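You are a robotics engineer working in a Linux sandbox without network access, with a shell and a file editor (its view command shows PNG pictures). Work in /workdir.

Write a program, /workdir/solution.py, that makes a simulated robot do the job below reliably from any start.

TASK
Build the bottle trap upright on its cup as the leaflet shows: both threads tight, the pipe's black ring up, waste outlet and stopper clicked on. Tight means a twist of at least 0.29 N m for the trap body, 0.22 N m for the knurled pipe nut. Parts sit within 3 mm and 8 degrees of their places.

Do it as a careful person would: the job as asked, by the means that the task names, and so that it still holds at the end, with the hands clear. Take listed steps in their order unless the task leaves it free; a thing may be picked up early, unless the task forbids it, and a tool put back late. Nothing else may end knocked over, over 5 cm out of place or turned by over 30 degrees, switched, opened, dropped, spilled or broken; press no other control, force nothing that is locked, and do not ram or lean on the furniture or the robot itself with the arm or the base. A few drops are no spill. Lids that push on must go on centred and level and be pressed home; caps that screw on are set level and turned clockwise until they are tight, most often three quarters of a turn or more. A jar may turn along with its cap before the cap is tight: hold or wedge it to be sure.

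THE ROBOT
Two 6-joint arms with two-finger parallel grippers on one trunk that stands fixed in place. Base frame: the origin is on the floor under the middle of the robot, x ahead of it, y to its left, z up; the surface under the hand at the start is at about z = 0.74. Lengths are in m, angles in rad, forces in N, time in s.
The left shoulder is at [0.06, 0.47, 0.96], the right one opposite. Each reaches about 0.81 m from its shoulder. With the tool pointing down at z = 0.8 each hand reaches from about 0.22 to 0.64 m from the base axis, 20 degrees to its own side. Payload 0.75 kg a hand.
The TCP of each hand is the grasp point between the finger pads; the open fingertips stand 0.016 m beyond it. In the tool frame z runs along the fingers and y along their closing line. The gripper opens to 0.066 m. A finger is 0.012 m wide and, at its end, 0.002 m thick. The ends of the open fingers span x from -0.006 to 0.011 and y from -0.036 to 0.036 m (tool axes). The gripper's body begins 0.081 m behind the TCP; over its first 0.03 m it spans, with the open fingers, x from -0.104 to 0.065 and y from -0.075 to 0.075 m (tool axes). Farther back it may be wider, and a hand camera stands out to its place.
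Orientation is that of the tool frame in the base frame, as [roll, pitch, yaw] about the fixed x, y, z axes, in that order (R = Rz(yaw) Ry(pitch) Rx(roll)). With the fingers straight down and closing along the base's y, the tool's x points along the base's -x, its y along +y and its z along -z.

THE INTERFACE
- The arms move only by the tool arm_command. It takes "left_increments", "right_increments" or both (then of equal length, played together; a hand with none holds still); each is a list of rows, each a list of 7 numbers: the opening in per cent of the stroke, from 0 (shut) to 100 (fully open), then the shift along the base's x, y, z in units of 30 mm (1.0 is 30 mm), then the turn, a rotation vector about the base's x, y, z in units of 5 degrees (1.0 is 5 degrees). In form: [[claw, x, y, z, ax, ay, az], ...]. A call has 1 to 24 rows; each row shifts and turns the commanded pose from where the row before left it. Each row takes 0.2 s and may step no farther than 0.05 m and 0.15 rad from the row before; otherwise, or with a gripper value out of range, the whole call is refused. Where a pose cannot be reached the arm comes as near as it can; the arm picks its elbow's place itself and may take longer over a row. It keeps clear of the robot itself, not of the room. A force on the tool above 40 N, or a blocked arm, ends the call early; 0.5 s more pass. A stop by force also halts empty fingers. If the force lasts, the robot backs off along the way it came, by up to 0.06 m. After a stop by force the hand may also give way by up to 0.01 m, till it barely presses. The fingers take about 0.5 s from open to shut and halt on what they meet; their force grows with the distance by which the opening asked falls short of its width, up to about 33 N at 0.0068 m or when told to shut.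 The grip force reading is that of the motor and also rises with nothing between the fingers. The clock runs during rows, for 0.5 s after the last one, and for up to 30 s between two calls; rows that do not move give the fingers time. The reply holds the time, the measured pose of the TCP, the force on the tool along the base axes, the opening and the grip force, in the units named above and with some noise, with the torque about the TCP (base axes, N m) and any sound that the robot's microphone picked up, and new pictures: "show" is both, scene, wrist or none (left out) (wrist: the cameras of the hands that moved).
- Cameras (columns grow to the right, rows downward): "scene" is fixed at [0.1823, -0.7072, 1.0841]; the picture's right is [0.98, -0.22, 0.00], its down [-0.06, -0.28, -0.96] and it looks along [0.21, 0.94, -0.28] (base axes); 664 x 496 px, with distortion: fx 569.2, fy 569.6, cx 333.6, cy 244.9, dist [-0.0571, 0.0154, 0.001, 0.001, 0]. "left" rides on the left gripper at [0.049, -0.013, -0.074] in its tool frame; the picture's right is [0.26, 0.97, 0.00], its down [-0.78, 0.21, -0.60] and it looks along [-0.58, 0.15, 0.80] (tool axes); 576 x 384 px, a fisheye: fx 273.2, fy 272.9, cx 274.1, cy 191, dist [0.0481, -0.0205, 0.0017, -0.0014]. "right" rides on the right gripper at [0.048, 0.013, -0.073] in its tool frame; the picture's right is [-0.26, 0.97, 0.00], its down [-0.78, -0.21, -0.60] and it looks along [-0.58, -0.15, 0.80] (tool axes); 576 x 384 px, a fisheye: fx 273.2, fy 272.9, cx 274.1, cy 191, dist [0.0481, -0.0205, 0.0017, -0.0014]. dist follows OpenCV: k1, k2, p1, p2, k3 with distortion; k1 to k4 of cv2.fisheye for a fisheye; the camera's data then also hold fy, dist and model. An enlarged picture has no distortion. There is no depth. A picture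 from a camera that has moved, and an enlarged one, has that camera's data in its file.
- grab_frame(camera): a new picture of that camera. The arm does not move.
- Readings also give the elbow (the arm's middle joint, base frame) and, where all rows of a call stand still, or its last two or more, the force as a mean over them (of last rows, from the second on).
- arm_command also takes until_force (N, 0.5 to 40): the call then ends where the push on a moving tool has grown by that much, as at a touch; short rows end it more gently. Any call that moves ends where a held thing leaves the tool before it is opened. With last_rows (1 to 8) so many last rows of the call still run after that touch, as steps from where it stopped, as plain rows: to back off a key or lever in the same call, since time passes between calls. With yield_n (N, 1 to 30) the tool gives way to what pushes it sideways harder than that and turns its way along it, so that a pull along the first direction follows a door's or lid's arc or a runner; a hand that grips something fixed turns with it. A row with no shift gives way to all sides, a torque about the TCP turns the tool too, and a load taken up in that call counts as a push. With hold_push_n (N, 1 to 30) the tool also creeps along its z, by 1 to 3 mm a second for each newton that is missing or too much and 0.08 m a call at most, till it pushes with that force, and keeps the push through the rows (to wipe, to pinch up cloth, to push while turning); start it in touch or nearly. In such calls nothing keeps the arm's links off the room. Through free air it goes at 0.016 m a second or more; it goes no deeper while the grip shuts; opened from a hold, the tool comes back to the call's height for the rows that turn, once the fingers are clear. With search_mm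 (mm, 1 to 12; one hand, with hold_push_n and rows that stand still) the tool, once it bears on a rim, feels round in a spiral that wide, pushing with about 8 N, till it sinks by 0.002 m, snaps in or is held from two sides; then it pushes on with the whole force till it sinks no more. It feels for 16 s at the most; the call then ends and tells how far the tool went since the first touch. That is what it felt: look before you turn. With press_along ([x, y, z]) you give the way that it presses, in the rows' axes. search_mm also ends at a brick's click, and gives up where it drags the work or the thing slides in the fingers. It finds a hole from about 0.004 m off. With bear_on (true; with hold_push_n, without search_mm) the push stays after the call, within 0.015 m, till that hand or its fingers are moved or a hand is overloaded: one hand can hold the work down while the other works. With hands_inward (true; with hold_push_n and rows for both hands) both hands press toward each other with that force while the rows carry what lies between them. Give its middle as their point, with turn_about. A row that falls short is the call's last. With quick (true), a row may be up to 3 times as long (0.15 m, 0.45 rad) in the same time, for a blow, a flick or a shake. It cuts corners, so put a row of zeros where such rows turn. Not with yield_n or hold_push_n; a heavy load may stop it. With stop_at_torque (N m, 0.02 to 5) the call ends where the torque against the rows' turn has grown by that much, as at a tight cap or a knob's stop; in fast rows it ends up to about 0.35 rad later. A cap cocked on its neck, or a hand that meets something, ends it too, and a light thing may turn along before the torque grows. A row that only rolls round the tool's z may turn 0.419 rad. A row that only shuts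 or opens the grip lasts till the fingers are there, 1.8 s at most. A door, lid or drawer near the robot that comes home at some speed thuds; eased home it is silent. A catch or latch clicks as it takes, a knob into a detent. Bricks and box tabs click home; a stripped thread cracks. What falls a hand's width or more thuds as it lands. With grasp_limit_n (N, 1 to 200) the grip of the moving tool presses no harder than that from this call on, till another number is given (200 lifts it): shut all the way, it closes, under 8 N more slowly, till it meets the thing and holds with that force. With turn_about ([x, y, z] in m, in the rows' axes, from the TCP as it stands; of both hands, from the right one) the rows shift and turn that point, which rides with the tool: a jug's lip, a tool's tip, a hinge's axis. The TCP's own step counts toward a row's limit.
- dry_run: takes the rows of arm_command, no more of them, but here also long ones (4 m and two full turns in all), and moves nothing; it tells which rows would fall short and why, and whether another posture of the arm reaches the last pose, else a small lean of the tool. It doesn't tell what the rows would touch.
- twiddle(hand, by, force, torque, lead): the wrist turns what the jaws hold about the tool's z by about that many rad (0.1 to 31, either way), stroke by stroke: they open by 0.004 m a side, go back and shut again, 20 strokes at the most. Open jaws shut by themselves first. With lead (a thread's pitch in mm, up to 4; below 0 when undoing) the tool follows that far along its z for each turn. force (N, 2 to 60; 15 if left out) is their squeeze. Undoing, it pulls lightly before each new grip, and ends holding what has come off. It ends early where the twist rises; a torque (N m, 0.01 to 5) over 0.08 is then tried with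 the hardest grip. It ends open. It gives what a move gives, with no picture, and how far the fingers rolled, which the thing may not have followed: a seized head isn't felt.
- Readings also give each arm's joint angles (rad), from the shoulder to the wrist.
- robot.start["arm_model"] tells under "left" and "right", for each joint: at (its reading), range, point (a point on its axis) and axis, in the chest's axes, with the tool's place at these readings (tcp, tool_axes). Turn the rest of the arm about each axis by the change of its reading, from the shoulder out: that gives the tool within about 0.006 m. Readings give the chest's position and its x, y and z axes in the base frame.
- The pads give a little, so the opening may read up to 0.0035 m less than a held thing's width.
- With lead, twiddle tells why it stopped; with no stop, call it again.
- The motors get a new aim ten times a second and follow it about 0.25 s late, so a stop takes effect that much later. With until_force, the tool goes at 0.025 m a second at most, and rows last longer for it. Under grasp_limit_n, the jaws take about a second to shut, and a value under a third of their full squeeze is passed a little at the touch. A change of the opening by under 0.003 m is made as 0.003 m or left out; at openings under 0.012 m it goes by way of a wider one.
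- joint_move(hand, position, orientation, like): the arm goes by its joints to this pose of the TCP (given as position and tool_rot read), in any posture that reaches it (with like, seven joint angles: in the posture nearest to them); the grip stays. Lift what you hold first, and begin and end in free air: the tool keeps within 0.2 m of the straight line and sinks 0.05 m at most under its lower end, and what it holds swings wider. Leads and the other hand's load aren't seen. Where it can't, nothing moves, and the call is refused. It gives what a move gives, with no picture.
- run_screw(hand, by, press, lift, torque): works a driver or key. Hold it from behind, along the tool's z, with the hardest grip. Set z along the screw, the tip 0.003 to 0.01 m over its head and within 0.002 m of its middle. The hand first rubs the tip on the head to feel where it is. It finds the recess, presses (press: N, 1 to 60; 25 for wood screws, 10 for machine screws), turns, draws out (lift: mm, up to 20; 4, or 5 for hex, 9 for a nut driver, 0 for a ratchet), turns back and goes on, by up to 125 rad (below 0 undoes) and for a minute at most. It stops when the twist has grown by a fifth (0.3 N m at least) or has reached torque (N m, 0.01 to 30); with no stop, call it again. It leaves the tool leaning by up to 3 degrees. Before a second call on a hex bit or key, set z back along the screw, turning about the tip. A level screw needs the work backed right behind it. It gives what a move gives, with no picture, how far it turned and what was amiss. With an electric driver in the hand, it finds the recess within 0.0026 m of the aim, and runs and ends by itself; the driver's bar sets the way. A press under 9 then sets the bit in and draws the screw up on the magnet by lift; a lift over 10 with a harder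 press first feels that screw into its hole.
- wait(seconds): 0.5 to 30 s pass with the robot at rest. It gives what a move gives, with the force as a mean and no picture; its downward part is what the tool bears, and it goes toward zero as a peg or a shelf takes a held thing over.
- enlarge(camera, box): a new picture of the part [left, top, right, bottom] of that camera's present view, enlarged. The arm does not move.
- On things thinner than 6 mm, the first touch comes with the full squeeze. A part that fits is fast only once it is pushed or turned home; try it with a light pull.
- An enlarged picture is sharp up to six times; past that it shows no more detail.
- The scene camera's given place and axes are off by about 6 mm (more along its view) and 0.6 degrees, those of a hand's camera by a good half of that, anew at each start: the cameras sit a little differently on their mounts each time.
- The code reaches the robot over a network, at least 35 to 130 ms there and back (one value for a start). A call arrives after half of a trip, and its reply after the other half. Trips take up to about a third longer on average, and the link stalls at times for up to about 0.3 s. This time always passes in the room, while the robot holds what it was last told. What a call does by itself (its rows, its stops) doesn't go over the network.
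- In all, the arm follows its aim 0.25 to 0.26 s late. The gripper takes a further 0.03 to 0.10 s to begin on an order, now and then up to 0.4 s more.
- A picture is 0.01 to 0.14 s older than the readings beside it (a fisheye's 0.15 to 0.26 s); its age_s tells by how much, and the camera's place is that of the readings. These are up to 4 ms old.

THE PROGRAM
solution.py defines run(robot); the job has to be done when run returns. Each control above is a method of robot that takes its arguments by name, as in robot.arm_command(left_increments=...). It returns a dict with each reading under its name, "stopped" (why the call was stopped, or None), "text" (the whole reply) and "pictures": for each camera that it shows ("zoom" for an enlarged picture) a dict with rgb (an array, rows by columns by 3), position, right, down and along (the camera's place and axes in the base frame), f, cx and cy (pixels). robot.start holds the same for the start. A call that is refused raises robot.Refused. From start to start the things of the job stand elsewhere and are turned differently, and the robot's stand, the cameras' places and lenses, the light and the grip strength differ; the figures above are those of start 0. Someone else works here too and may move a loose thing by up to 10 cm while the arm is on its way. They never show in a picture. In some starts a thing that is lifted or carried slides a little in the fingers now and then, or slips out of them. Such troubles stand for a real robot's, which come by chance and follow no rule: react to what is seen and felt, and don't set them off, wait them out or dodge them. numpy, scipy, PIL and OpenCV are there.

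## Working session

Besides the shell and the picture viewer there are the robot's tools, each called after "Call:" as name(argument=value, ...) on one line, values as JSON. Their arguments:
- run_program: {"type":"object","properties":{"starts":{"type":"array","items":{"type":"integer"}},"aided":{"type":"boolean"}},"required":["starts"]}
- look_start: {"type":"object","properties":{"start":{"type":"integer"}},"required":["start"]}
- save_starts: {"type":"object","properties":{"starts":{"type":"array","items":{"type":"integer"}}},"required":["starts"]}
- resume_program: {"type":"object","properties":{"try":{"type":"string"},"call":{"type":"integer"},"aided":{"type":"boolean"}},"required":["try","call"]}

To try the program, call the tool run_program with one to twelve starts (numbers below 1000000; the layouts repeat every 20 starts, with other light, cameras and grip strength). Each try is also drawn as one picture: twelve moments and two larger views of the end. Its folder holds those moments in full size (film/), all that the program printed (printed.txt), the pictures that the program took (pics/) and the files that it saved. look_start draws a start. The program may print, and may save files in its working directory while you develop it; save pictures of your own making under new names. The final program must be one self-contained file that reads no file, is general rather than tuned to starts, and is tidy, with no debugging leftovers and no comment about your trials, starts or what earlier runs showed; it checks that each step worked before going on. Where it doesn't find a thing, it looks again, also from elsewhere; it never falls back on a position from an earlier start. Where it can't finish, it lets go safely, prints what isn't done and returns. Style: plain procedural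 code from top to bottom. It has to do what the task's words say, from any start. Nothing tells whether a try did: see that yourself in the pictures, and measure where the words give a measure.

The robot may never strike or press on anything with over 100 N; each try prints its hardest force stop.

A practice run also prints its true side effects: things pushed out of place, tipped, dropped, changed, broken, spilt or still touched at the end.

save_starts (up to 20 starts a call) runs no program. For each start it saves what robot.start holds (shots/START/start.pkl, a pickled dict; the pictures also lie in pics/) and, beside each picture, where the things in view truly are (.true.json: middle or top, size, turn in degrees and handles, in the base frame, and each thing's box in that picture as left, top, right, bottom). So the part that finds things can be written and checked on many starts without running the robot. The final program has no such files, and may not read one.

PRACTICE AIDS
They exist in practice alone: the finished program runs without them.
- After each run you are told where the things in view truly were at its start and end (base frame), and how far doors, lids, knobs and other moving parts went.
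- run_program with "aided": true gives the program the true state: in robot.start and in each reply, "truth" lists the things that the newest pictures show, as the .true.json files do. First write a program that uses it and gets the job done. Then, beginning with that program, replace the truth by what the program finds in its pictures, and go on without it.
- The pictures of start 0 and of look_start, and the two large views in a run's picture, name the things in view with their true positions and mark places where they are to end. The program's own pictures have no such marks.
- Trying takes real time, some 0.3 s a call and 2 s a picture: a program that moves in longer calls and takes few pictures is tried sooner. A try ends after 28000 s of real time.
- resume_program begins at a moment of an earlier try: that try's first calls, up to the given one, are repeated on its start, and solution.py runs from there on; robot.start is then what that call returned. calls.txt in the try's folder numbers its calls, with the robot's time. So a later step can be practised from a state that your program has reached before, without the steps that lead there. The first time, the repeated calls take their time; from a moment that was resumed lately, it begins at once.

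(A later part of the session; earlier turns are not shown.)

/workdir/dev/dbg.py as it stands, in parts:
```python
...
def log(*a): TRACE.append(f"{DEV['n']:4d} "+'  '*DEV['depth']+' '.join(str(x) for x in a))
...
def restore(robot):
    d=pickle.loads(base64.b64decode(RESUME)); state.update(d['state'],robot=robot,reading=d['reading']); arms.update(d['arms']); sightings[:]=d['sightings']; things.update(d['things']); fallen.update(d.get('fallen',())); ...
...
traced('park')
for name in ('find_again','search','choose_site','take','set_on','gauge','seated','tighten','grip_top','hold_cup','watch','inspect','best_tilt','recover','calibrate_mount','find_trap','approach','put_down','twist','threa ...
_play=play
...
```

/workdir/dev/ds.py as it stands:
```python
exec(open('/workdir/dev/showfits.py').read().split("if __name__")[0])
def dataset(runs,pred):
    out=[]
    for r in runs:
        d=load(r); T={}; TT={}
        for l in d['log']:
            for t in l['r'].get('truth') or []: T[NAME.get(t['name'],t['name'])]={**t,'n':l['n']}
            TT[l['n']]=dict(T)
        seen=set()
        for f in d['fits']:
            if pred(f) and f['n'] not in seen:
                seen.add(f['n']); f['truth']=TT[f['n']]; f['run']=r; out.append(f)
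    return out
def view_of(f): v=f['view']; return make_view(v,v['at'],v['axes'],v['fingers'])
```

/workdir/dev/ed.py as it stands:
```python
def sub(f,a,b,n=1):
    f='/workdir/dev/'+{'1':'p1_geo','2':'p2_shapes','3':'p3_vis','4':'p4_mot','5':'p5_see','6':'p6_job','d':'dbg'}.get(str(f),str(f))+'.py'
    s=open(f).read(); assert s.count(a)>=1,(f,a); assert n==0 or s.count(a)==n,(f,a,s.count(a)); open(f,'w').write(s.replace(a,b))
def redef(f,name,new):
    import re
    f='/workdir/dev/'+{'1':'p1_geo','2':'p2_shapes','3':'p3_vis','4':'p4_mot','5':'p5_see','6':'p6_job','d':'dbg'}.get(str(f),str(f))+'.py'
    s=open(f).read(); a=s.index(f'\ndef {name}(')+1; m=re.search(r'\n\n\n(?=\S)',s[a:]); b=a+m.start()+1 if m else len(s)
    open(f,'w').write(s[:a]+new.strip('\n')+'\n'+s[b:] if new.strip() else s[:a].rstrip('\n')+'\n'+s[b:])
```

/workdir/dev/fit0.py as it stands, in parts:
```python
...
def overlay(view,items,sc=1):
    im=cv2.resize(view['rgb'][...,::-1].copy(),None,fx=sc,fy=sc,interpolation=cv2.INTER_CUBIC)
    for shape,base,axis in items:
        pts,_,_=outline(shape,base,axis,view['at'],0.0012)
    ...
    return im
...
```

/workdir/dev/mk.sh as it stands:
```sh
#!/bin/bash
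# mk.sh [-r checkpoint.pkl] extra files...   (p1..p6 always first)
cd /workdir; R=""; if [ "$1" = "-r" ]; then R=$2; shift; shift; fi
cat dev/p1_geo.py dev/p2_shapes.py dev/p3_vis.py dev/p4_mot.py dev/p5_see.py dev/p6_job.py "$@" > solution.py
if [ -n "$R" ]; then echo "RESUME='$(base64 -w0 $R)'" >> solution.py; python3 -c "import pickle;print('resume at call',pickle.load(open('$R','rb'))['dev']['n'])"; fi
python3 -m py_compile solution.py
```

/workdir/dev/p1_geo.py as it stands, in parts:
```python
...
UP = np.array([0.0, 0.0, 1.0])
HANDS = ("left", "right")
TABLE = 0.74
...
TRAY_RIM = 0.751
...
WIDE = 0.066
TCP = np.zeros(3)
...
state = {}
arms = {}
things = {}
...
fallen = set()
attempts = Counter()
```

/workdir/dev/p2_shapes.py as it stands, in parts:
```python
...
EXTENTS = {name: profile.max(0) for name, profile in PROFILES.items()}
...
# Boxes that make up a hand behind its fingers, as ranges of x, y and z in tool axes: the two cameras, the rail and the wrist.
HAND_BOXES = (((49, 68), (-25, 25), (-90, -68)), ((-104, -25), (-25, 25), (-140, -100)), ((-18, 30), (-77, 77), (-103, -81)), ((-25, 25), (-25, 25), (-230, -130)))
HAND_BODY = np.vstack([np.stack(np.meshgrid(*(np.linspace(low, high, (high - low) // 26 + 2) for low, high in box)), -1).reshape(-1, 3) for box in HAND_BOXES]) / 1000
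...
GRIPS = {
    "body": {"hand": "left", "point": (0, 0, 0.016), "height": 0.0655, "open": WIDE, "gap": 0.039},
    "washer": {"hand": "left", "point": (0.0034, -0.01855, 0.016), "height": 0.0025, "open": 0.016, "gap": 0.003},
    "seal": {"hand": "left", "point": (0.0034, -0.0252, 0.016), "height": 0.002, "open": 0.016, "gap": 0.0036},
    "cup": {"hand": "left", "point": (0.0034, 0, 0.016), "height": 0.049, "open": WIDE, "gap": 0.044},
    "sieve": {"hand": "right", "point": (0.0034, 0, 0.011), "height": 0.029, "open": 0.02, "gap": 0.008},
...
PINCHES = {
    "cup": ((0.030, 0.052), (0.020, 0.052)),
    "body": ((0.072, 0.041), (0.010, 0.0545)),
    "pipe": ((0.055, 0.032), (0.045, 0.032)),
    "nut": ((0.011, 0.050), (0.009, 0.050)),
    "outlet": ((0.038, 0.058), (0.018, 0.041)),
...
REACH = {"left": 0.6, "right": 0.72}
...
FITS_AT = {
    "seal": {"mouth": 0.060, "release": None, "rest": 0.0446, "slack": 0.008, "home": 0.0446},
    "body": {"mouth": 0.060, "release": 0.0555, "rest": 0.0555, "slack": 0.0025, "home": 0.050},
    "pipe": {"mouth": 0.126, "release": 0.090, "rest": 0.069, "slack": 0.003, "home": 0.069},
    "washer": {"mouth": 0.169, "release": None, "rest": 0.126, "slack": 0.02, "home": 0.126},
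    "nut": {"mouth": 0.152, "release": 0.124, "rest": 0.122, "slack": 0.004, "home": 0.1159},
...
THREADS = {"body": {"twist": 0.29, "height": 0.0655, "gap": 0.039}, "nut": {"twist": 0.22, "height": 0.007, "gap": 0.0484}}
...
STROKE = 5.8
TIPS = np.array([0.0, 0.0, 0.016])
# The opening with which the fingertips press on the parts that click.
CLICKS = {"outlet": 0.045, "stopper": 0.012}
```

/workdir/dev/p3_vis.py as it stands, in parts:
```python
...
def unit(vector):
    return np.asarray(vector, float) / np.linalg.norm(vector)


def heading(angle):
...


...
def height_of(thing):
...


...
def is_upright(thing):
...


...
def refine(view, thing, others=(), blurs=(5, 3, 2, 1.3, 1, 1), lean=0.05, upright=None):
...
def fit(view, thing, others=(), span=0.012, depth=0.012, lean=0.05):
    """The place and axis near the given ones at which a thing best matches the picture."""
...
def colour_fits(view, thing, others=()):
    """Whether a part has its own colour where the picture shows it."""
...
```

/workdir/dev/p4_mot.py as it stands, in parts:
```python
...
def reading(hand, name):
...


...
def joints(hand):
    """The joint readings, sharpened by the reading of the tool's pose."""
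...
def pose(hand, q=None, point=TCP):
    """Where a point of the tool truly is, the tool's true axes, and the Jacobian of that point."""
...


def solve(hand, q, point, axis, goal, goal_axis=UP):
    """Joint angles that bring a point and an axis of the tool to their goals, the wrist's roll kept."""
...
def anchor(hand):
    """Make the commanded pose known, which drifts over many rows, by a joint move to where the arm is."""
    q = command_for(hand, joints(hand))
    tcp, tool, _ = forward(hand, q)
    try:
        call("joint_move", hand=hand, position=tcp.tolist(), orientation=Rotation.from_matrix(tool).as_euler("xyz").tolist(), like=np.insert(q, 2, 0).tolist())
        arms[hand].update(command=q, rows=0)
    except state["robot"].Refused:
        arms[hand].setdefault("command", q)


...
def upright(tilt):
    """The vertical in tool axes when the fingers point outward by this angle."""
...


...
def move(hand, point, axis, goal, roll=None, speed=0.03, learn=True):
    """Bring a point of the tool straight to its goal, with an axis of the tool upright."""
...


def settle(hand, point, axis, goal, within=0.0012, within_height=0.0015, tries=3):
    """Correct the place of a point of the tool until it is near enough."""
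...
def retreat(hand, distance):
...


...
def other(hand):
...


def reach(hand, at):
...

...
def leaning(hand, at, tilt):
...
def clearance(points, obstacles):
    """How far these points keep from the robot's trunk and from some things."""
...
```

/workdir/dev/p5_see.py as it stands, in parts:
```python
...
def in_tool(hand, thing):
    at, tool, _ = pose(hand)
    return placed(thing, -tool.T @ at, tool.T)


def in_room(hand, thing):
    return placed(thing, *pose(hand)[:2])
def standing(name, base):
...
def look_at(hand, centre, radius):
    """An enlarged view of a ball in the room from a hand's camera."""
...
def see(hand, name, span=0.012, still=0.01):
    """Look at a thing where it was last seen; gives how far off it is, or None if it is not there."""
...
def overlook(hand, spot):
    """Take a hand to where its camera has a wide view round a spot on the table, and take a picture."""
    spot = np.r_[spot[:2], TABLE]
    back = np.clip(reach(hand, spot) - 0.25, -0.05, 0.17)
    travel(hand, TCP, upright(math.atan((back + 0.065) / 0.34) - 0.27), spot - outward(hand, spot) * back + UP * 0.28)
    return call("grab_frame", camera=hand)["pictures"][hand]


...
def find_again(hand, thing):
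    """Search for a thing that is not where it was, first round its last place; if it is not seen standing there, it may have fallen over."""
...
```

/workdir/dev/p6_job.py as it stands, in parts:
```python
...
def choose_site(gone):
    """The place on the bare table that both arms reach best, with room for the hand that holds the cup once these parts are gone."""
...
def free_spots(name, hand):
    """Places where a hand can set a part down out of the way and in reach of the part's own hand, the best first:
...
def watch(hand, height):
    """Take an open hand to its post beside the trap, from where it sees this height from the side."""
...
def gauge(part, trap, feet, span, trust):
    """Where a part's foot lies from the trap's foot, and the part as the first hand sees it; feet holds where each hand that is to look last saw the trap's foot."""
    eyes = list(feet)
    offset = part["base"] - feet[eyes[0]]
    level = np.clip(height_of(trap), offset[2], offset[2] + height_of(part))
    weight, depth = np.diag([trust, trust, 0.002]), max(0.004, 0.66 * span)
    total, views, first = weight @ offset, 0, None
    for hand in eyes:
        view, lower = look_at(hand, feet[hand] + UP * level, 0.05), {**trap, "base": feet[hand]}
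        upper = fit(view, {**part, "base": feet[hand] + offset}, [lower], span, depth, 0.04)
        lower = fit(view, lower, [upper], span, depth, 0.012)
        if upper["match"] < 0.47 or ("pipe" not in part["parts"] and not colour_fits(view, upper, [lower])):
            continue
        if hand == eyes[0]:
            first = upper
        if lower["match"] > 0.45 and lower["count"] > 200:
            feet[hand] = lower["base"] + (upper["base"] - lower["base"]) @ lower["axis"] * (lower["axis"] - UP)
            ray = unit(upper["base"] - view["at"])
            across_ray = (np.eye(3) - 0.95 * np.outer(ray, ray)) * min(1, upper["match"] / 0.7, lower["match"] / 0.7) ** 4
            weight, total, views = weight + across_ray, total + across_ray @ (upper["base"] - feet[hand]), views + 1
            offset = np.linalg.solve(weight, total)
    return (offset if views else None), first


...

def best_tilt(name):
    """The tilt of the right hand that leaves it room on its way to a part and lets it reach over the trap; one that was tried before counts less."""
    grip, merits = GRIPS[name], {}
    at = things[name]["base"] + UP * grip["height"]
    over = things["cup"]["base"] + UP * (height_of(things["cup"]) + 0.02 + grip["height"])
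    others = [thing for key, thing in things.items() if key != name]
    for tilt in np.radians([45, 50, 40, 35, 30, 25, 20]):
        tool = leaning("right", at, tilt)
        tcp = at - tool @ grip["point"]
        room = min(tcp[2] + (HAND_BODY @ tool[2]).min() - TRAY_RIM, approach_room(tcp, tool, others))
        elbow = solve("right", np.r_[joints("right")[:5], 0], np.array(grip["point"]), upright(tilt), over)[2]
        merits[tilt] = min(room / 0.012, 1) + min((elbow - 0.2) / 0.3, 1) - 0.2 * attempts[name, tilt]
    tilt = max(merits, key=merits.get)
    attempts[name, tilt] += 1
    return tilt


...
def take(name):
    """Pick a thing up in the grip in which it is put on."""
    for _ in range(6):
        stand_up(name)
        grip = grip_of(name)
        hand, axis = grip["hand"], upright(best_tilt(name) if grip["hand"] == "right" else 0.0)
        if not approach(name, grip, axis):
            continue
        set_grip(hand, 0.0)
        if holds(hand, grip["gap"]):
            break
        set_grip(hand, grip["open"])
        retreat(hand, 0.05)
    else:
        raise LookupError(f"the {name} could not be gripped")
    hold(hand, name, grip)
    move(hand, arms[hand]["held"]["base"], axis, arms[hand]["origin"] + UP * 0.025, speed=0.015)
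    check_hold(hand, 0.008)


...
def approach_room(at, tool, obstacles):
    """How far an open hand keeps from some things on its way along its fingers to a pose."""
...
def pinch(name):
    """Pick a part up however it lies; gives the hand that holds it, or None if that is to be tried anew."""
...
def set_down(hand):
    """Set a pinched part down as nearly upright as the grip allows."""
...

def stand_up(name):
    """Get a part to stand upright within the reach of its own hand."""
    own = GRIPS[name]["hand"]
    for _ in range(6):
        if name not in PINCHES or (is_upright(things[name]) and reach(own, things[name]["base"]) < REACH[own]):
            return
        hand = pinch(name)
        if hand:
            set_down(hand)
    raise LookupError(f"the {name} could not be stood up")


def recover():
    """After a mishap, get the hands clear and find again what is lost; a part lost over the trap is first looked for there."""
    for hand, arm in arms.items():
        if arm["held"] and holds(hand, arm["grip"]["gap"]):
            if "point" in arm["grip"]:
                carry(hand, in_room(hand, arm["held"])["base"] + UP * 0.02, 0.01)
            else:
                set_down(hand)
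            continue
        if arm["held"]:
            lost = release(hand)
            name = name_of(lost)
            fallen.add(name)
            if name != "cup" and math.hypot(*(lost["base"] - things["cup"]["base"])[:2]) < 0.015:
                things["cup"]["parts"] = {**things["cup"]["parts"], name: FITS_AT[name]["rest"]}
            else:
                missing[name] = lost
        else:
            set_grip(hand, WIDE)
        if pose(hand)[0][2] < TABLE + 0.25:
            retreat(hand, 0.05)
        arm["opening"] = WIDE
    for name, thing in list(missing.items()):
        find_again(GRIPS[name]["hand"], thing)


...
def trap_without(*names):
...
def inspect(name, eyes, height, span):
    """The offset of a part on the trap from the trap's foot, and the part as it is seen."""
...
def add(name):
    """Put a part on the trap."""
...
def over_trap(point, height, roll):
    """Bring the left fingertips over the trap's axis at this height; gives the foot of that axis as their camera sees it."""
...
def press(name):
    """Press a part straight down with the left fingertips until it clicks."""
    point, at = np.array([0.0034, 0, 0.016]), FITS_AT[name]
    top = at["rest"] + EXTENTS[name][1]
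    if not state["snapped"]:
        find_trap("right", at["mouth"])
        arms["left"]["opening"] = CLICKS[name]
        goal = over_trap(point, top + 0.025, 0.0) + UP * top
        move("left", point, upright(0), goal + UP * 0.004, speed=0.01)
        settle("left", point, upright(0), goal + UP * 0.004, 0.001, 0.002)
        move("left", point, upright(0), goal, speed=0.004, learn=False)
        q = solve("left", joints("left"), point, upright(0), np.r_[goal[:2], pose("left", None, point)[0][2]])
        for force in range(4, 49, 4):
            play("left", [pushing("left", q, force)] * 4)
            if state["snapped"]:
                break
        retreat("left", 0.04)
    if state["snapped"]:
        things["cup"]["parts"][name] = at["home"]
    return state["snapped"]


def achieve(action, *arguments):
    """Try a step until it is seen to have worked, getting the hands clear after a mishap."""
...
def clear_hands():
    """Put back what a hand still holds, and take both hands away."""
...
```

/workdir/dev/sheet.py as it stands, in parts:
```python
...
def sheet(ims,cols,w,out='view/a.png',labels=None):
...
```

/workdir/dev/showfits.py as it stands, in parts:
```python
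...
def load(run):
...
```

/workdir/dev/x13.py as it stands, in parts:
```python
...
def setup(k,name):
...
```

```bash
cd /workdir && cat > /tmp/ed7.py <<'EOF'
exec(open('/workdir/dev/ed.py').read())
sub(2,'((-18, 30), (-77, 77), (-103, -81))','((-18, 18), (-77, 77), (-103, -81))')
sub(4,'''    except state["robot"].Refused:
        arms[hand].setdefault("command", q)''','''    except state["robot"].Refused:
        arms[hand].update(command=q, rows=math.inf)''')
sub(5,'''    back = np.clip(reach(hand, spot) - 0.25, -0.05, 0.17)''','''    back = max(np.clip(reach(hand, spot) - 0.25, -0.05, 0.17), reach(hand, spot) - 0.58)''')
sub(6,'''lower["count"] > 200:''','''lower["count"] > (200 if len(eyes) > 1 else 100):''')
EOF
python3 /tmp/ed7.py; python3 dev/x16.py | cut -c1-120 | sed -n '1p;7,24p'
cat > dev/x17.py <<'EOF'
exec(open('/workdir/dev/x13.py').read().split("if len(sys.argv)<3")[0])
for k in range(20):
    out=''
    for name in ('pipe','nut','outlet','sieve','stopper'):
        L=setup(k,name)
        if name not in L: continue
        if name=='pipe': things['cup']['base']=site=choose_site(('pipe','nut'))
        else: things['cup']['base']=site
        grip=GRIPS[name]; at=things[name]['base']+UP*grip['height']; over=site+UP*(height_of(things['cup'])+0.02+grip['height']); others=[t for n,t in things.items() if n!=name]; M=[]
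        for tilt in np.radians([45,50,55,40,35,30,25,20]):
            tool=leaning('right',at,tilt); tcp=at-tool@grip['point']
            room=min(tcp[2]+(HAND_BODY@tool[2]).min()-TRAY_RIM,approach_room(tcp,tool,others))
            elbow=solve('right',np.r_[joints('right')[:5],0],np.array(grip['point']),upright(tilt),over)[2]
            M.append((min(room/0.012,(elbow-0.2)/0.35,1),tilt,room,elbow))
        m=max(M,key=lambda m:m[0]); out+=f" | {name[:3]} {m[0]:.1f} t{np.degrees(m[1]):.0f} r{m[2]*1e3:.0f} e{np.degrees(m[3]):.0f}"
    print(k,(site[:2]*1e3).round(),f"{reach('right',site):.3f}",out)
EOF
python3 dev/x17.py 0
python3 - <<'EOF'
import pickle,glob,numpy as np
E=[]
for r in sorted(glob.glob('/workdir/runs/03[0-4]*/log.pkl')):
    d=pickle.load(open(r,'rb'))
    for m in d['moves']:
        if m['hand']=='right' and m['held'] and m['learn'] and len(m['path'])<=3: E.append((np.degrees(m['now'][2]),np.linalg.norm(m['err'])*1e3))
E=np.array(E)
for a,b in ((0,22),(22,28),(28,34),(34,40),(40,50),(50,70),(70,180)):
    e=E[(E[:,0]>=a)&(E[:,0]<b),1]; print(a,b,len(e),np.round(np.percentile(e,[50,90,100]),1) if len(e) else '')
EOF
```

```text
030_start6 328 right True [  0.  77.  31.  60. 126.] [ 243. -177.  825.] [ 165. -301.  961.] [ 58.   9. 153.   1. -29.  
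034_start26 289 right True [  0.  78.  32.  60. 126.] [ 239. -182.  825.] [ 163. -307.  961.] [ 58.   8. 154.  -2. -30. 
034_start26 296 right True [  0.  83.  36.  60. 122.] [ 235. -188.  838.] [ 153. -326.  957.] [ 57.   8. 158.  -2. -40. 
034_start26 310 right True [  1.  67.  15.  48. 118.] [ 256. -161.  802.] [ 187. -272.  953.] [ 57.  15. 145.  -2. -21. 
034_start26 318 right True [  1.  68.  16.  49. 119.] [ 256. -165.  800.] [ 189. -274.  954.] [ 57.  14. 146.  -3. -20. 
034_start26 314 right True [  1.  67.  15.  48. 118.] [ 256. -163.  801.] [ 188. -274.  953.] [ 57.  15. 146.  -3. -21. 
034_start26 326 right True [  2.  68.  16.  50. 121.] [ 256. -169.  799.] [ 190. -275.  955.] [ 56.  14. 146.  -4. -18. 
034_start26 322 right True [  2.  68.  16.  49. 120.] [ 256. -165.  800.] [ 190. -274.  954.] [ 56.  14. 146.  -4. -20. 
034_start26 306 right True [  9.  63.   4.  38. 106.] [ 264. -147.  792.] [ 194. -261.  940.] [ 57.  19. 143.  -2. -24. 

030_start6 332 right False [  0.  78.  32.  60. 126.] [ 243. -176.  826.] [ 165. -300.  961.] [ 58.   9. 153.   1. -30. 
030_start6 352 right False [  0.  77.  31.  60. 126.] [ 243. -177.  825.] [ 165. -301.  961.] [ 58.   9. 153.   0. -29. 
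030_start6 362 right False [  0.  77.  30.  59. 125.] [ 242. -179.  824.] [ 165. -303.  960.] [ 58.   9. 153.  -0. -29. 
034_start23 405 right False [41. 63.  0. 35. 80.] [278.  28. 804.] [ 213. -131.  906.] [ 66.  36. 115.  -4. -30.  -3.]
034_start24 386 right False [37. 66.  0. 34. 79.] [277.  33. 814.] [ 208. -130.  907.] [ 66.  36. 115.  -1. -33.  -1.]
034_start26 300 right False [  0.  83.  35.  57. 117.] [ 246. -168.  840.] [ 162. -310.  952.] [ 58.  11. 155.  -2. -42.
030_start3 226 right False [46. 67.  1. 39. 82.] [282.  55. 805.] [ 219. -105.  906.] [ 67.  39. 108.  -3. -26.  -2.]
034_start26 317 right False [  2.  68.  16.  49. 119.] [ 256. -164.  801.] [ 189. -274.  954.] [ 57.  14. 146.  -3. -20.
030_start3 443 right False [46. 69.  2. 40. 83.] [285.  22. 805.] [ 218. -136.  907.] [ 65.  36. 115.  -4. -30.  -1.]
0 [321.  74.] 0.603  | pip 1.0 t45 r15 e88 | nut 1.0 t35 r13 e77 | out 1.0 t45 r27 e85 | sie 1.0 t45 r20 e83 | sto 1.0 t45 r14 e84
1 [322. 155.] 0.678  | pip 1.0 t45 r14 e63 | nut 0.9 t30 r13 e29 | out 1.0 t45 r31 e58 | sie 1.0 t45 r20 e56 | sto 1.0 t45 r13 e57
2 [322.  73.] 0.603  | pip 1.0 t45 r14 e89 | nut 1.0 t35 r14 e77 | out 1.0 t45 r33 e85 | sie 1.0 t45 r20 e84 | sto 1.0 t45 r14 e84
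3 [323.  76.] 0.606  | pip 1.0 t45 r14 e88 | nut 1.0 t35 r15 e76 | out 1.0 t45 r33 e84 | sie 1.0 t45 r20 e83 | sto 1.0 t45 r14 e83
4 [323.  82.] 0.611  | pip 1.0 t45 r14 e86 | nut 1.0 t35 r15 e74 | out 1.0 t45 r33 e83 | sie 1.0 t45 r20 e81 | sto 1.0 t45 r14 e82
5 [321.  75.] 0.604  | pip 1.0 t45 r14 e88 | nut 1.0 t30 r12 e70 | out 1.0 t45 r27 e85 | sie 1.0 t45 r20 e83 | sto 1.0 t40 r13 e78
6 [323.  76.] 0.606  | pip 1.0 t45 r14 e88 | nut 1.0 t20 r14 e53 | out 1.0 t45 r27 e84 | sie 1.0 t45 r20 e83 | sto 1.0 t40 r14 e78
7 [322. 122.] 0.647  | pip 1.0 t45 r14 e74 | nut 1.0 t35 r13 e60 | out 1.0 t45 r29 e70 | sie 1.0 t45 r20 e69 | sto 1.0 t45 r14 e70
8 [321.  75.] 0.604  | pip 1.0 t45 r14 e88 | nut 1.0 t35 r12 e76 | out 1.0 t45 r27 e85 | sie 1.0 t45 r20 e83 | sto 1.0 t45 r14 e84
9 [323.  75.] 0.605  | pip 1.0 t45 r14 e88 | nut 1.0 t35 r15 e76 | out 1.0 t45 r33 e84 | sie 1.0 t45 r20 e83 | sto 1.0 t45 r14 e84
10 [324. 133.] 0.658  | pip 1.0 t45 r14 e70 | nut 1.0 t35 r15 e55 | out 1.0 t45 r33 e66 | sie 1.0 t45 r20 e65 | sto 1.0 t45 r14 e65
11 [337. 169.] 0.696  | pip 1.0 t45 r14 e54 | nut 0.9 t40 r11 e43 | out 1.0 t45 r31 e49 | sie 1.0 t45 r20 e47 | sto 1.0 t40 r17 e36
12 [322.  75.] 0.605  | pip 1.0 t45 r14 e88 | nut 1.0 t35 r15 e76 | out 1.0 t45 r33 e85 | sie 1.0 t45 r20 e83 | sto 1.0 t45 r14 e84
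13 [334.  76.] 0.611  | pip 1.0 t45 r14 e86 | nut 1.0 t35 r13 e74 | out 1.0 t45 r27 e83 | sie 1.0 t45 r20 e81 | sto 1.0 t45 r14 e82
14 [321.  99.] 0.626  | pip 1.0 t45 r14 e82 | nut 1.0 t20 r13 e41 | out 1.0 t45 r33 e78 | sie 1.0 t45 r20 e76 | sto 1.0 t40 r19 e71
15 [321.  76.] 0.605  | pip 1.0 t45 r14 e88 | nut 1.0 t35 r16 e76 | out 1.0 t45 r33 e84 | sie 1.0 t45 r20 e83 | sto 1.0 t45 r14 e84
16 [324.  74.] 0.605  | pip 1.0 t45 r14 e88 | nut 1.0 t25 r13 e62 | out 1.0 t45 r27 e85 | sie 1.0 t45 r20 e83 | sto 1.0 t40 r22 e78
17 [323.  98.] 0.626  | pip 1.0 t45 r14 e82 | nut 1.0 t35 r15 e69 | out 1.0 t45 r33 e78 | sie 1.0 t45 r20 e76 | sto 1.0 t45 r14 e77
18 [323.  73.] 0.603  | pip 1.0 t45 r14 e88 | nut 1.0 t20 r14 e54 | out 1.0 t45 r32 e85 | sie 1.0 t45 r20 e83 | sto 1.0 t35 r14 e72
19 [321.  73.] 0.603  | pip 1.0 t45 r14 e89 | nut 1.0 t35 r14 e77 | out 1.0 t45 r30 e85 | sie 1.0 t45 r20 e84 | sto 1.0 t45 r14 e84
0 22 3 [5.1 5.4 5.5]
22 28 0 
28 34 2 [2.  2.9 3.2]
34 40 2 [3.4 5.6 6.1]
40 50 0 
50 70 40 [1.7 3.2 4.2]
70 180 171 [1.4 2.5 3.7]
```

```bash
cd /workdir && cat > /tmp/ed8.py <<'EOF'
exec(open('/workdir/dev/ed.py').read())
redef(6,'best_tilt','''
def tilt_merits(name, base):
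    """How well, up to 1, each tilt of the right hand leaves it room on its way to a part that stands here and lets it reach over the trap."""
    grip, merits = GRIPS[name], {}
    at = base + UP * grip["height"]
    over = things["cup"]["base"] + UP * (height_of(things["cup"]) + 0.02 + grip["height"])
    others = [thing for key, thing in things.items() if key != name]
    for tilt in np.radians([45, 50, 40, 35, 30, 25, 20]):
        tool = leaning("right", at, tilt)
        tcp = at - tool @ grip["point"]
        room = min(tcp[2] + (HAND_BODY @ tool[2]).min() - TRAY_RIM, approach_room(tcp, tool, others))
        elbow = solve("right", np.r_[joints("right")[:5], 0], np.array(grip["point"]), upright(tilt), over)[2]
        merits[tilt] = min(room / 0.012, (elbow - 0.2) / 0.55, 1)
    return merits


def best_tilt(name):
    """The tilt with which the right hand is to take a part; one that was tried before counts less."""
    merits = tilt_merits(name, things[name]["base"])
    tilt = max(merits, key=lambda tilt: merits[tilt] - 0.2 * attempts[name, tilt])
    attempts[name, tilt] += 1
    return tilt


def is_handy(name):
    """Whether a part stands upright where its own hand can take it well, or no worse than elsewhere."""
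    hand, thing = GRIPS[name]["hand"], things[name]
    if not is_upright(thing) or reach(hand, thing["base"]) > REACH[hand]:
        return False
    merit = max(tilt_merits(name, thing["base"]).values()) if hand == "right" else 1
    return merit > 0.65 or merit + 0.2 > max(tilt_merits(name, free_spots(name, hand)[0]).values())
''')
redef(6,'stand_up','''
def stand_up(name):
    """Get a part to stand upright where its own hand can take it."""
    for _ in range(6):
        if name not in PINCHES or is_handy(name):
            return
        hand = pinch(name)
        if hand:
            set_down(hand)
    raise LookupError(f"the {name} could not be stood up")
''')
sub(6,'''        if pose(hand)[0][2] < TABLE + 0.25:
            retreat(hand, 0.05)
        arm["opening"] = WIDE''','''        at, tool, _ = pose(hand)
        if at[2] < TABLE + 0.25:
            backed = clearance(at + (HAND_BODY - [0, 0, 0.03]) @ tool.T, []) < 0.005 and reading(hand, "grasp_force") < 5
            move(hand, TCP, tool.T @ UP, at + 0.05 * (UP if backed else -tool[:, 2]), speed=0.02)
        arm["opening"] = WIDE''')
EOF
echo
```

```text
(no output)
```

```bash
cd /workdir && python3 - <<'EOF'
s=open('/tmp/ed8.py').read()
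s=s[:s.index("sub(6,'''        if pose(hand)[0][2]")]
s+="""
sub(6,'''        if pose(hand)[0][2] < TABLE + 0.25:
            retreat(hand, 0.05)
        arm["opening"] = WIDE''','''        if pose(hand)[0][2] < TABLE + 0.25:
            withdraw(hand)
        arm["opening"] = WIDE''')
sub(4,'''def set_grip(hand, opening):''','''def withdraw(hand):
    \"\"\"Draw a hand back along its fingers, or up where it cannot go that way.\"\"\"
    try:
        retreat(hand, 0.05)
    except RuntimeError:
        at, tool, _ = pose(hand)
        move(hand, TCP, tool.T @ UP, at + UP * 0.05, speed=0.02)


def set_grip(hand, opening):''')
"""
exec(s)
EOF
cat > dev/x18.py <<'EOF'
exec(open('/workdir/dev/ds.py').read())
import time
d=load('034_start34'); ims=[]
for n in (117,118,119,120):
    f=[f for f in d['fits'] if f['n']==n and 'cup' in f['thing']['parts']][0]; view=view_of(f); trap=f['thing']; at=FITS_AT['seal']; t0=time.time()
    for name in ('seal',):
        guesses=[{'parts':{name:0.},'base':trap['base']+UP*h,'axis':unit(UP+0.25*heading(a))} for h in (0.052,) for a in np.arange(8)*math.pi/4]
        fits=[fit(view,g,[trap],0.008,0.004,0.15) for g in guesses]
        print(n,round(time.time()-t0,1),[(round(x['match'],2),x['count'],round(np.degrees(np.arccos(x['axis'][2]))),round((x['base']-trap['base'])[2]*1e3),colour_fits(view,x,[trap])) for x in fits])
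        ims.append(overlay(view,[max(fits,key=lambda x:x['match']),trap]))
sheet(ims,4,400)
EOF
python3 dev/x18.py
```

```text
117 0.6 [(np.float64(0.56), 242, 13, 50, np.True_), (np.float64(0.89), 329, 13, 52, np.True_), (np.float64(0.51), 345, 13, 51, np.True_), (np.float64(0.54), 204, 12, 47, np.True_), (np.float64(0.47), 117, 12, 44, np.True_), (np.float64(0.69), 45, 22, 27, np.True_), (np.float64(0.51), 229, 19, 42, np.True_), (np.float64(0.54), 83, 13, 40, np.True_)]
118 0.6 [(np.float64(0.45), 136, 11, 49, np.True_), (np.float64(0.89), 275, 12, 52, np.True_), (np.float64(0.47), 298, 13, 50, np.False_), (np.float64(0.46), 190, 18, 44, np.False_), (np.float64(0.42), 364, 12, 51, np.False_), (np.float64(0.51), 174, 16, 46, np.False_), (np.float64(0.51), 131, 14, 45, np.True_), (np.float64(0.44), 275, 15, 50, np.False_)]
119 0.6 [(np.float64(0.54), 230, 13, 50, np.True_), (np.float64(0.89), 329, 13, 52, np.True_), (np.float64(0.52), 349, 13, 52, np.True_), (np.float64(0.49), 324, 14, 48, np.False_), (np.float64(0.44), 95, 14, 43, np.True_), (np.float64(0.7), 45, 22, 26, np.True_), (np.float64(0.51), 224, 18, 42, np.True_), (np.float64(0.55), 102, 12, 42, np.True_)]
120 0.6 [(np.float64(0.45), 151, 12, 50, np.True_), (np.float64(0.89), 275, 12, 52, np.True_), (np.float64(0.46), 174, 9, 43, np.False_), (np.float64(0.61), 69, 11, 38, np.True_), (np.float64(0.56), 112, 15, 44, np.False_), (np.float64(0.52), 208, 15, 47, np.False_), (np.float64(0.5), 119, 13, 45, np.True_), (np.float64(0.48), 126, 12, 47, np.True_)]
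```

```bash
cd /workdir && cat > /tmp/t.py <<'EOF'
src=open('/workdir/dev/x18.py').read()
src=src.replace("import time","import time\n_r=refine\ndef refine(view,thing,others=(),blurs=None,lean=0.05,upright=None): return _r(view,thing,others,blurs or B,lean,upright)").replace("(117,118,119,120)","(117,118)").replace("(round(x['match'],2),x['count'],round(np.degrees(np.arccos(x['axis'][2]))),round((x['base']-trap['base'])[2]*1e3),colour_fits(view,x,[trap]))","float(round(x['match'],2))")
for B in ((5,3,2,1.3,1,1),(10,7,5,3,2,1.3,1,1),(16,12,9,7,5,3,2,1.3,1,1),(10,10,10,7,7,5,5,3,2,1.3,1,1)):
    print(B); exec(src)
EOF
python3 /tmp/t.py
```

```text
(5, 3, 2, 1.3, 1, 1)
117 0.7 [0.56, 0.89, 0.51, 0.54, 0.47, 0.69, 0.51, 0.54]
118 0.7 [0.45, 0.89, 0.47, 0.46, 0.42, 0.51, 0.51, 0.44]
(10, 7, 5, 3, 2, 1.3, 1, 1)
117 0.7 [0.61, 0.77, 0.66, 0.67, 0.47, 0.55, 0.47, 0.6]
118 0.7 [0.43, 0.73, 0.0, 0.37, 0.63, 0.67, 0.68, 0.48]
(16, 12, 9, 7, 5, 3, 2, 1.3, 1, 1)
117 0.7 [0.59, 0.76, 0.68, 0.55, 0.0, 0.0, 0.0, 0.7]
118 0.7 [0.55, 0.7, 0.0, 0.0, 0.0, 0.75, 0.76, 0.71]
(10, 10, 10, 7, 7, 5, 5, 3, 2, 1.3, 1, 1)
117 0.8 [0.58, 0.72, 0.63, 0.69, 0.0, 0.0, 0.0, 0.75]
118 0.8 [0.44, 0.69, 0.0, 0.0, 0.0, 0.0, 0.75, 0.69]
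```

```bash
cd /workdir && cat > /tmp/ed9.py <<'EOF'
exec(open('/workdir/dev/ed.py').read())
redef(6,'seated','''
def find_askew(hand, name):
    """A part that hangs askew on the trap, as a hand's camera sees it; None if it is not there."""
    trap, at = trap_without(name), FITS_AT[name]
    view = look_at(hand, trap["base"] + UP * at["mouth"], 0.055)
    trap = fit(view, trap, (), 0.006, 0.004, 0.012)
    heights = np.arange(at["mouth"], max(at["rest"], at["mouth"] - 0.035), -0.008)
    axes = [unit(UP + lean * heading(angle)) for lean in (0.22, 0.45) for angle in np.arange(16) * math.pi / 8]
    fits = [fit(view, {**standing(name, trap["base"] + UP * height), "axis": axis}, [trap], 0.008, 0.004, 0.15) for height in heights for axis in axes]
    good = [found for found in fits if found["match"] > 0.7 and found["count"] > 120 and colour_fits(view, found, [trap])]
    return max(good, key=lambda found: found["match"], default=None)


def stroke_down(name):
    """Push a ring that has caught on its way down to its seat, with a fingertip on either side."""
    at, (radius, height) = FITS_AT[name], EXTENTS[name]
    arms["left"]["opening"] = 2 * radius - 0.0045
    foot = over_trap(TIP_MIDDLE, at["mouth"] + 0.025, 0.0)
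    move("left", TIP_MIDDLE, upright(0), foot + UP * (at["mouth"] + 0.008), speed=0.008)
    settle("left", TIP_MIDDLE, upright(0), foot + UP * (at["mouth"] + 0.008), 0.0008)
    move("left", TIP_MIDDLE, upright(0), foot + UP * (at["rest"] + height + 0.003), speed=0.003, learn=False)
    set_grip("left", WIDE)
    retreat("left", 0.06)


def seated(name):
    """Whether a part that was let go has come to rest in its place; if not, it is helped down or found again."""
    hand, at = GRIPS[name]["hand"], FITS_AT[name]
    watch(hand, at["mouth"])
    for height in np.linspace(at["rest"], at["mouth"], 2 + int((at["mouth"] - at["rest"]) / 0.022)):
        offset, seen = inspect(name, (hand, other(hand)), height, 0.012)
        if offset is not None:
            break
    if offset is not None and offset[2] < at["rest"] + at["slack"] and math.hypot(*offset[:2]) < 0.005:
        if name in THREADS:
            things["cup"]["parts"][name] = offset[2]
        see(hand, "cup", 0.01, 0.0)
        return True
    foot = things["cup"]["base"]
    seen = find_askew(hand, name) if offset is None else seen or standing(name, foot + offset)
    if seen and not at["release"] and seen["base"][2] - foot[2] < at["mouth"] - 0.004 and math.hypot(*(seen["base"] - foot)[:2]) < 0.008:
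        stroke_down(name)
        return False
    things["cup"] = trap_without(name)
    fallen.add(name)
    if seen:
        things[name] = seen
    else:
        find_again(hand, standing(name, foot))
    return False
''')
sub(2,'TIPS = np.array([0.0, 0.0, 0.016])','TIPS = np.array([0.0, 0.0, 0.016])\nTIP_MIDDLE = np.array([0.0034, 0.0, 0.016])')
sub(6,'point, at = np.array([0.0034, 0, 0.016]), FITS_AT[name]','point, at = TIP_MIDDLE, FITS_AT[name]')
sub('d',"'set_down','swing')","'set_down','swing','find_askew','stroke_down','is_handy','withdraw')")
EOF
python3 /tmp/ed9.py; ls runs/034_start34/*.pkl runs/034_start26/*.pkl runs/034_start31/*.pkl | xargs -n1 basename | tr '\n' ' '; grep -n 'set_on\|grip 0' runs/034_start34/trace.txt | cut -c1-100; cat dev/e23.py
```

```text
ck_0004_survey_.pkl ck_0035_shift_trap_.pkl ck_0055_add_seal.pkl ck_0088_add_body.pkl ck_0128_screw_body.pkl ck_0223_add_pipe.pkl ck_0223_shift_trap_.pkl ck_0256_add_washer.pkl ck_0286_add_nut.pkl ck_0293_add_nut.pkl ck_0301_add_nut.pkl log.pkl ck_0004_survey_.pkl ck_0044_shift_trap_.pkl ck_0072_add_seal.pkl ck_0099_add_body.pkl ck_0129_screw_body.pkl ck_0239_add_pipe.pkl ck_0239_shift_trap_.pkl ck_0269_add_washer.pkl ck_0302_add_nut.pkl ck_0330_screw_nut.pkl ck_0405_screw_nut.pkl ck_0464_add_outlet.pkl ck_0503_press_outlet.pkl ck_0513_add_sieve.pkl ck_0546_add_stopper.pkl ck_0568_add_stopper.pkl log.pkl ck_0004_survey_.pkl ck_0036_survey_.pkl ck_0070_shift_trap_.pkl ck_0089_add_seal.pkl log.pkl 52:  35   grip 0.066 left tcp=[ 280.   353.5 1019.6] lag=[-1.  5. 11. -0.  1.  2.] F=[-1.6, 0.1, -2.
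53:  36   grip 0.066 right tcp=[ 325.4 -136.1 1029.5] lag=[-0. 16. 10.  0.  0.  0.] F=[0.4, 0.0, -0.
130:  78     grip 0.0 left tcp=[423.3 158.5 803.8] lag=[ 1. 13. 11.  1. -4.  0.] F=[1.9, -1.5, 0.6] 
139:  86     grip 0.066 left tcp=[377.3 113.4 803.4] lag=[-1. 21.  7. -2.  1.  0.] F=[-0.1, 0.1, -1.
156:  96     grip 0.0 left tcp=[309.5 411.  772. ] lag=[-1. 10.  4.  3.  0. -2.] F=[1.6, -0.9, 0.7] 
164: 101   > set_on(seal) t=135.3 real=297
189: 114     grip 0.016 left tcp=[397.5 132.4 819.6] lag=[-1. 21.  7.  2.  2. -2.] F=[2.5, -1.3, -0.
def dry(hand,q):
    before,after=forward(hand,arms[hand]["command"]),forward(hand,command_for(hand,q))
    row=[100.0,*((after[0]-before[0])/0.03).tolist(),*(np.degrees(turn_between(before[1],after[1]))/5).tolist()]
    return state["robot"].dry_run(**{hand+"_increments":[row]})
def main(robot):
    set_up(robot); first=True; pt=np.array([0.0034,0,0.010])
    for xy in ((0.279,-0.134),(0.26,-0.134),(0.26,-0.05),(0.26,0.05),(0.28,-0.25)):
        s=str(xy)
        for t in (50,45,40,35,30,20,10,0):
            goal=np.r_[xy,0.757]; q=solve('right',joints('right'),pt,upright(np.radians(t)),goal); r=dry('right',q)
            if first or (t==45 and xy[0]==0.279): print({k:v for k,v in r.items()}); first=False
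            at,tool,_=pose('right',q); s+=f" | {t}: {'X' if 'short' in r['text'] else 'ok'} {clearance(at+hand_points('right')@tool.T,[])*1e3:.0f}"
        print(s)
```

```bash
cd /workdir && cat > dev/e25.py <<'EOF'
def main(robot):
    restore(robot); state['reading']=robot.start; DEV['n']=115
    things.pop('seal'); things['cup']['parts']={'cup':0.0,'seal':0.0446}
    for h in HANDS: anchor(h)
    achieve(add,'seal'); achieve(add,'body'); clear_hands()
EOF
dev/mk.sh -r runs/034_start34/ck_0089_add_seal.pkl dev/dbg.py dev/e25.py; sed -n 112,117p runs/034_start34/calls.txt | cut -c1-150
```

```text
resume at call 89
112 150.8 s enlarge
113 151.2 s enlarge
114 153.2 s arm_command
115 155.0 s arm_command
116 157.7 s arm_command
117 157.8 s enlarge
```

Call:
resume_program(try="034_start34", call=115, aided=true)

```text
start 34: the program ran to its end; ended at 273 s after 59 calls; force stops 0; side effects: bt cup is still touched; picture: runs/035_start34/film.png
truly, at the start (base frame, m): trap cup middle [0.417, 0.163, 0.77], turned -66.0 degrees; cup seal middle [0.294, 0.388, 0.755], turned -100.0 degrees; inlet pipe middle [0.448, -0.011, 0.795], turned -90.0 degrees; pipe washer middle [0.357, 0.458, 0.756], turned -100.0 degrees; hair sieve middle [0.363, -0.011, 0.762], turned -90.0 degrees; trap body middle [0.46, 0.41, 0.783], turned -100.0 degrees; knurled pipe nut middle [0.278, -0.012, 0.755], turned -90.0 degrees; waste outlet middle [0.403, -0.096, 0.765], turned -90.0 degrees; mushroom stopper middle [0.308, -0.097, 0.755], turned -90.0 degrees; brown waste tray middle [0.358, -0.051, 0.745], turned -90.0 degrees; bottle trap leaflet middle [0.674, 0.2, 0.873], turned -88.0 degrees; brown trap tray middle [0.384, 0.413, 0.746], turned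 -100.0 degrees
truly, at the end (base frame, m): trap cup middle [0.376, 0.114, 0.809], turned -75.0 degrees; cup seal middle [0.376, 0.114, 0.827], turned -131.0 degrees; inlet pipe middle [0.448, -0.011, 0.795], turned -90.0 degrees; pipe washer middle [0.357, 0.458, 0.756], turned -100.0 degrees; hair sieve middle [0.363, -0.011, 0.762], turned -90.0 degrees; trap body middle [0.46, 0.41, 0.783], turned -100.0 degrees; knurled pipe nut middle [0.278, -0.012, 0.755], turned -90.0 degrees; waste outlet middle [0.403, -0.096, 0.765], turned -90.0 degrees; mushroom stopper middle [0.308, -0.097, 0.755], turned -90.0 degrees; brown waste tray middle [0.358, -0.051, 0.745], turned -90.0 degrees; bottle trap leaflet middle [0.674, 0.2, 0.873], turned -88.0 degrees; brown trap tray middle [0.384, 0.413, 0.746], turned -100.0 degrees
CRASH LookupError('the trap has been knocked over')
real 295
```

```bash
cd /workdir && head -60 runs/035_start34/trace.txt | cut -c1-220 | grep -v 'fit seal' ; python3 dev/showfits.py 035_start34 4 118-135
```

```text
 117 CHECKPOINT add_seal 117
 117 > add(seal) t=156.8 real=1
 117   > find_trap(right, 0.0600) t=156.8 real=1
 117     > watch(right, 0.0600) t=156.8 real=1
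 118     fit cup+seal base [376.6 113.3 739.7] moved [ 0.6 -2.4 -0.6] axis [0.2 0.2] m 0.69 [cup [372. 117. 740.] yaw -74.0 tilt 0 @118]
 118   > seated(seal) t=156.8 real=2
 118     > watch(left, 0.0600) t=156.8 real=2
 119       left -> [290.4 210.4 849. ] rows 9 err [-0.2 -0.9 -0.8] q [ 47.   0. 143.   3.   7.  -2.] F [2.6, -2.7, -2.9]
 119     > inspect(seal, (left, right), 0.0446, 0.0120) t=160.1 real=4
 119       > gauge({seal}, {cup}, {}, 0.0120, 0.1000) t=160.1 real=4
 120         fit cup base [377.  115.7 740.5] moved [-0.   1.5  0.7] axis [-0.1 -0.1] m 0.73 [cup [372. 117. 740.] yaw -74.0 tilt 0 @120]
 121         fit cup base [377.  114.3 739.6] moved [-0.   0.1 -0.2] axis [0.1 0.1] m 0.82 [cup [372. 117. 740.] yaw -74.0 tilt 0 @121]
 121       < gauge (None, None)
 121     < inspect (None, None)
 121     > inspect(seal, (left, right), 0.0600, 0.0120) t=160.1 real=7
 121       > gauge({seal}, {cup}, {}, 0.0120, 0.1000) t=160.1 real=7
 122         fit cup base [377.  115.1 740.2] moved [0.  1.  0.4] axis [-0.  -0.2] m 0.79 [cup [372. 117. 740.] yaw -74.0 tilt 0 @122]
 123         fit cup base [376.9 114.1 739.5] moved [-0.1 -0.1 -0.3] axis [0.1 0.2] m 0.78 [cup [372. 117. 740.] yaw -74.0 tilt 0 @123]
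 123       < gauge ([ 2.1 -1.9 52.8], {seal})
 123     < inspect ([ 2.1 -1.9 52.8], {seal})
 123   < seated False
 123 < add False
 123 CHECKPOINT add_seal 123
 123 > add(seal) t=160.1 real=9
 123   > take(seal) t=160.1 real=9
 123     > approach(seal, {}, [   -0.     0. -1000.]) t=160.1 real=9
 124       left -> [405.8 121.  914.9] rows 10 err [-2.3  0.8 -1. ] q [44. 30. 75.  3. 78. -2.] F [-4.4, 3.2, -0.8]
 126       left -> [395.5 129.7 849.6] rows 5 err [-0.6 -0.2  0.4] q [44. 32. 85.  3. 66. -2.] F [1.2, -0.4, 2.1]
 128       left -> [396.2 128.  809.7] rows 7 err [ 0.1 -2.  -0.2] q [44. 36. 86.  3. 60. -2.] F [0.9, -1.0, 1.7]
 129       left -> [396.  129.5 809.8] rows 2 err [-0.2 -0.5 -0.2] q [44. 35. 87.  3. 60. -2.] F [4.7, -4.0, -1.6]
 129     < approach True
 130     grip 0.0 left tcp=[396.4 129.3 809.9] lag=[ 2. 21.  5. -2.  0.  2.] F=[-0.2, -0.5, -0.1] M=[-0.09, -0.1, 0.03] gap=0.0024 grip=32.6
 132     left -> [394.9 126.8 838.4] rows 4 err [2.1 0.7 0.8] q [44. 33. 85.  3. 64. -2.] F [1.0, -0.9, -3.3]
 133   > find_trap(right, 0.0600) t=174.9 real=24
 133     > watch(right, 0.0600) t=174.9 real=24
 134     fit cup base [381.2 119.6 748.7] moved [4.2 5.5 8.9] axis [2.4 3.3] m 0.42 [cup [374. 118. 769.] yaw -75.0 tilt 0 @134]
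 134     > find_again(right, {cup}) t=174.9 real=25
 135       right -> [ 294.4  -33.6 1019.3] rows 10 err [-1.5  1.6 -0.7] q [61. 14. 82.  2. 66. -1.] F [-1.8, -4.6, -2.0]
 136       > search(right, {}, cup, {}, [377.  114.2]) t=178.7 real=31
 137         fit cup base [386.1 126.5 753.8] moved [ -7.8 -10.7  13.8] axis [2.9 2.3] m 0.50 [cup [374. 117. 770.] yaw -75.0 tilt 0 @137]
 138         fit cup base [ 452.  -116.9  725.7] moved [ 10.   -0.1 -14.3] axis [ 0.  -0.5] m 0.31 [cup [374. 117. 771.] yaw -75.0 tilt 0 @138]
 139         fit cup base [457.  388.8 757.6] moved [ 5.   9.6 17.6] axis [-2.   2.2] m 0.38 [cup [374. 117. 771.] yaw -75.0 tilt 0 @139]
 139       < search False
 140       right -> [ 257.    35.9 1021.4] rows 5 err [1.4 0.3 1.4] q [68. 24. 66.  2. 72. -2.] F [-2.1, -6.1, -2.1]
 141       > search(right, {}, cup, {}, [317.  194.2]) t=184.1 real=46
 142         fit cup base [386.9 121.1 758.2] moved [-13.   -8.1  18.2] axis [0.3 1.5] m 0.48 [cup [374. 116. 772.] yaw -75.0 tilt 0 @142]
 143         fit cup base [461.  403.1 730.7] moved [-3.  30.  -9.3] axis [-2.4 -1.5] m 0.40 [cup [374. 116. 772.] yaw -75.0 tilt 0 @143]
 144         fit cup base [448.1  11.6 727.3] moved [ 10.1   0.4 -12.7] axis [-0.7 -0.3] m 0.35 [cup [375. 116. 772.] yaw -75.0 tilt 0 @144]
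 144       < search False
 145       right -> [ 239.5 -117.4 1020.1] rows 9 err [-0.3 -0.2  0.1] q [ 63.  -5. 105.   2.  62.  -2.] F [3.0, 4.7, 1.2]
 146       > search(right, {}, cup, {}, [317.   34.2]) t=190.4 real=63
 147         fit cup base [388.9 133.1 757.2] moved [-17.1 -18.1  17.2] axis [1.6 2.7] m 0.52 [cup [375. 116. 773.] yaw -75.0 tilt 0 @147]
```

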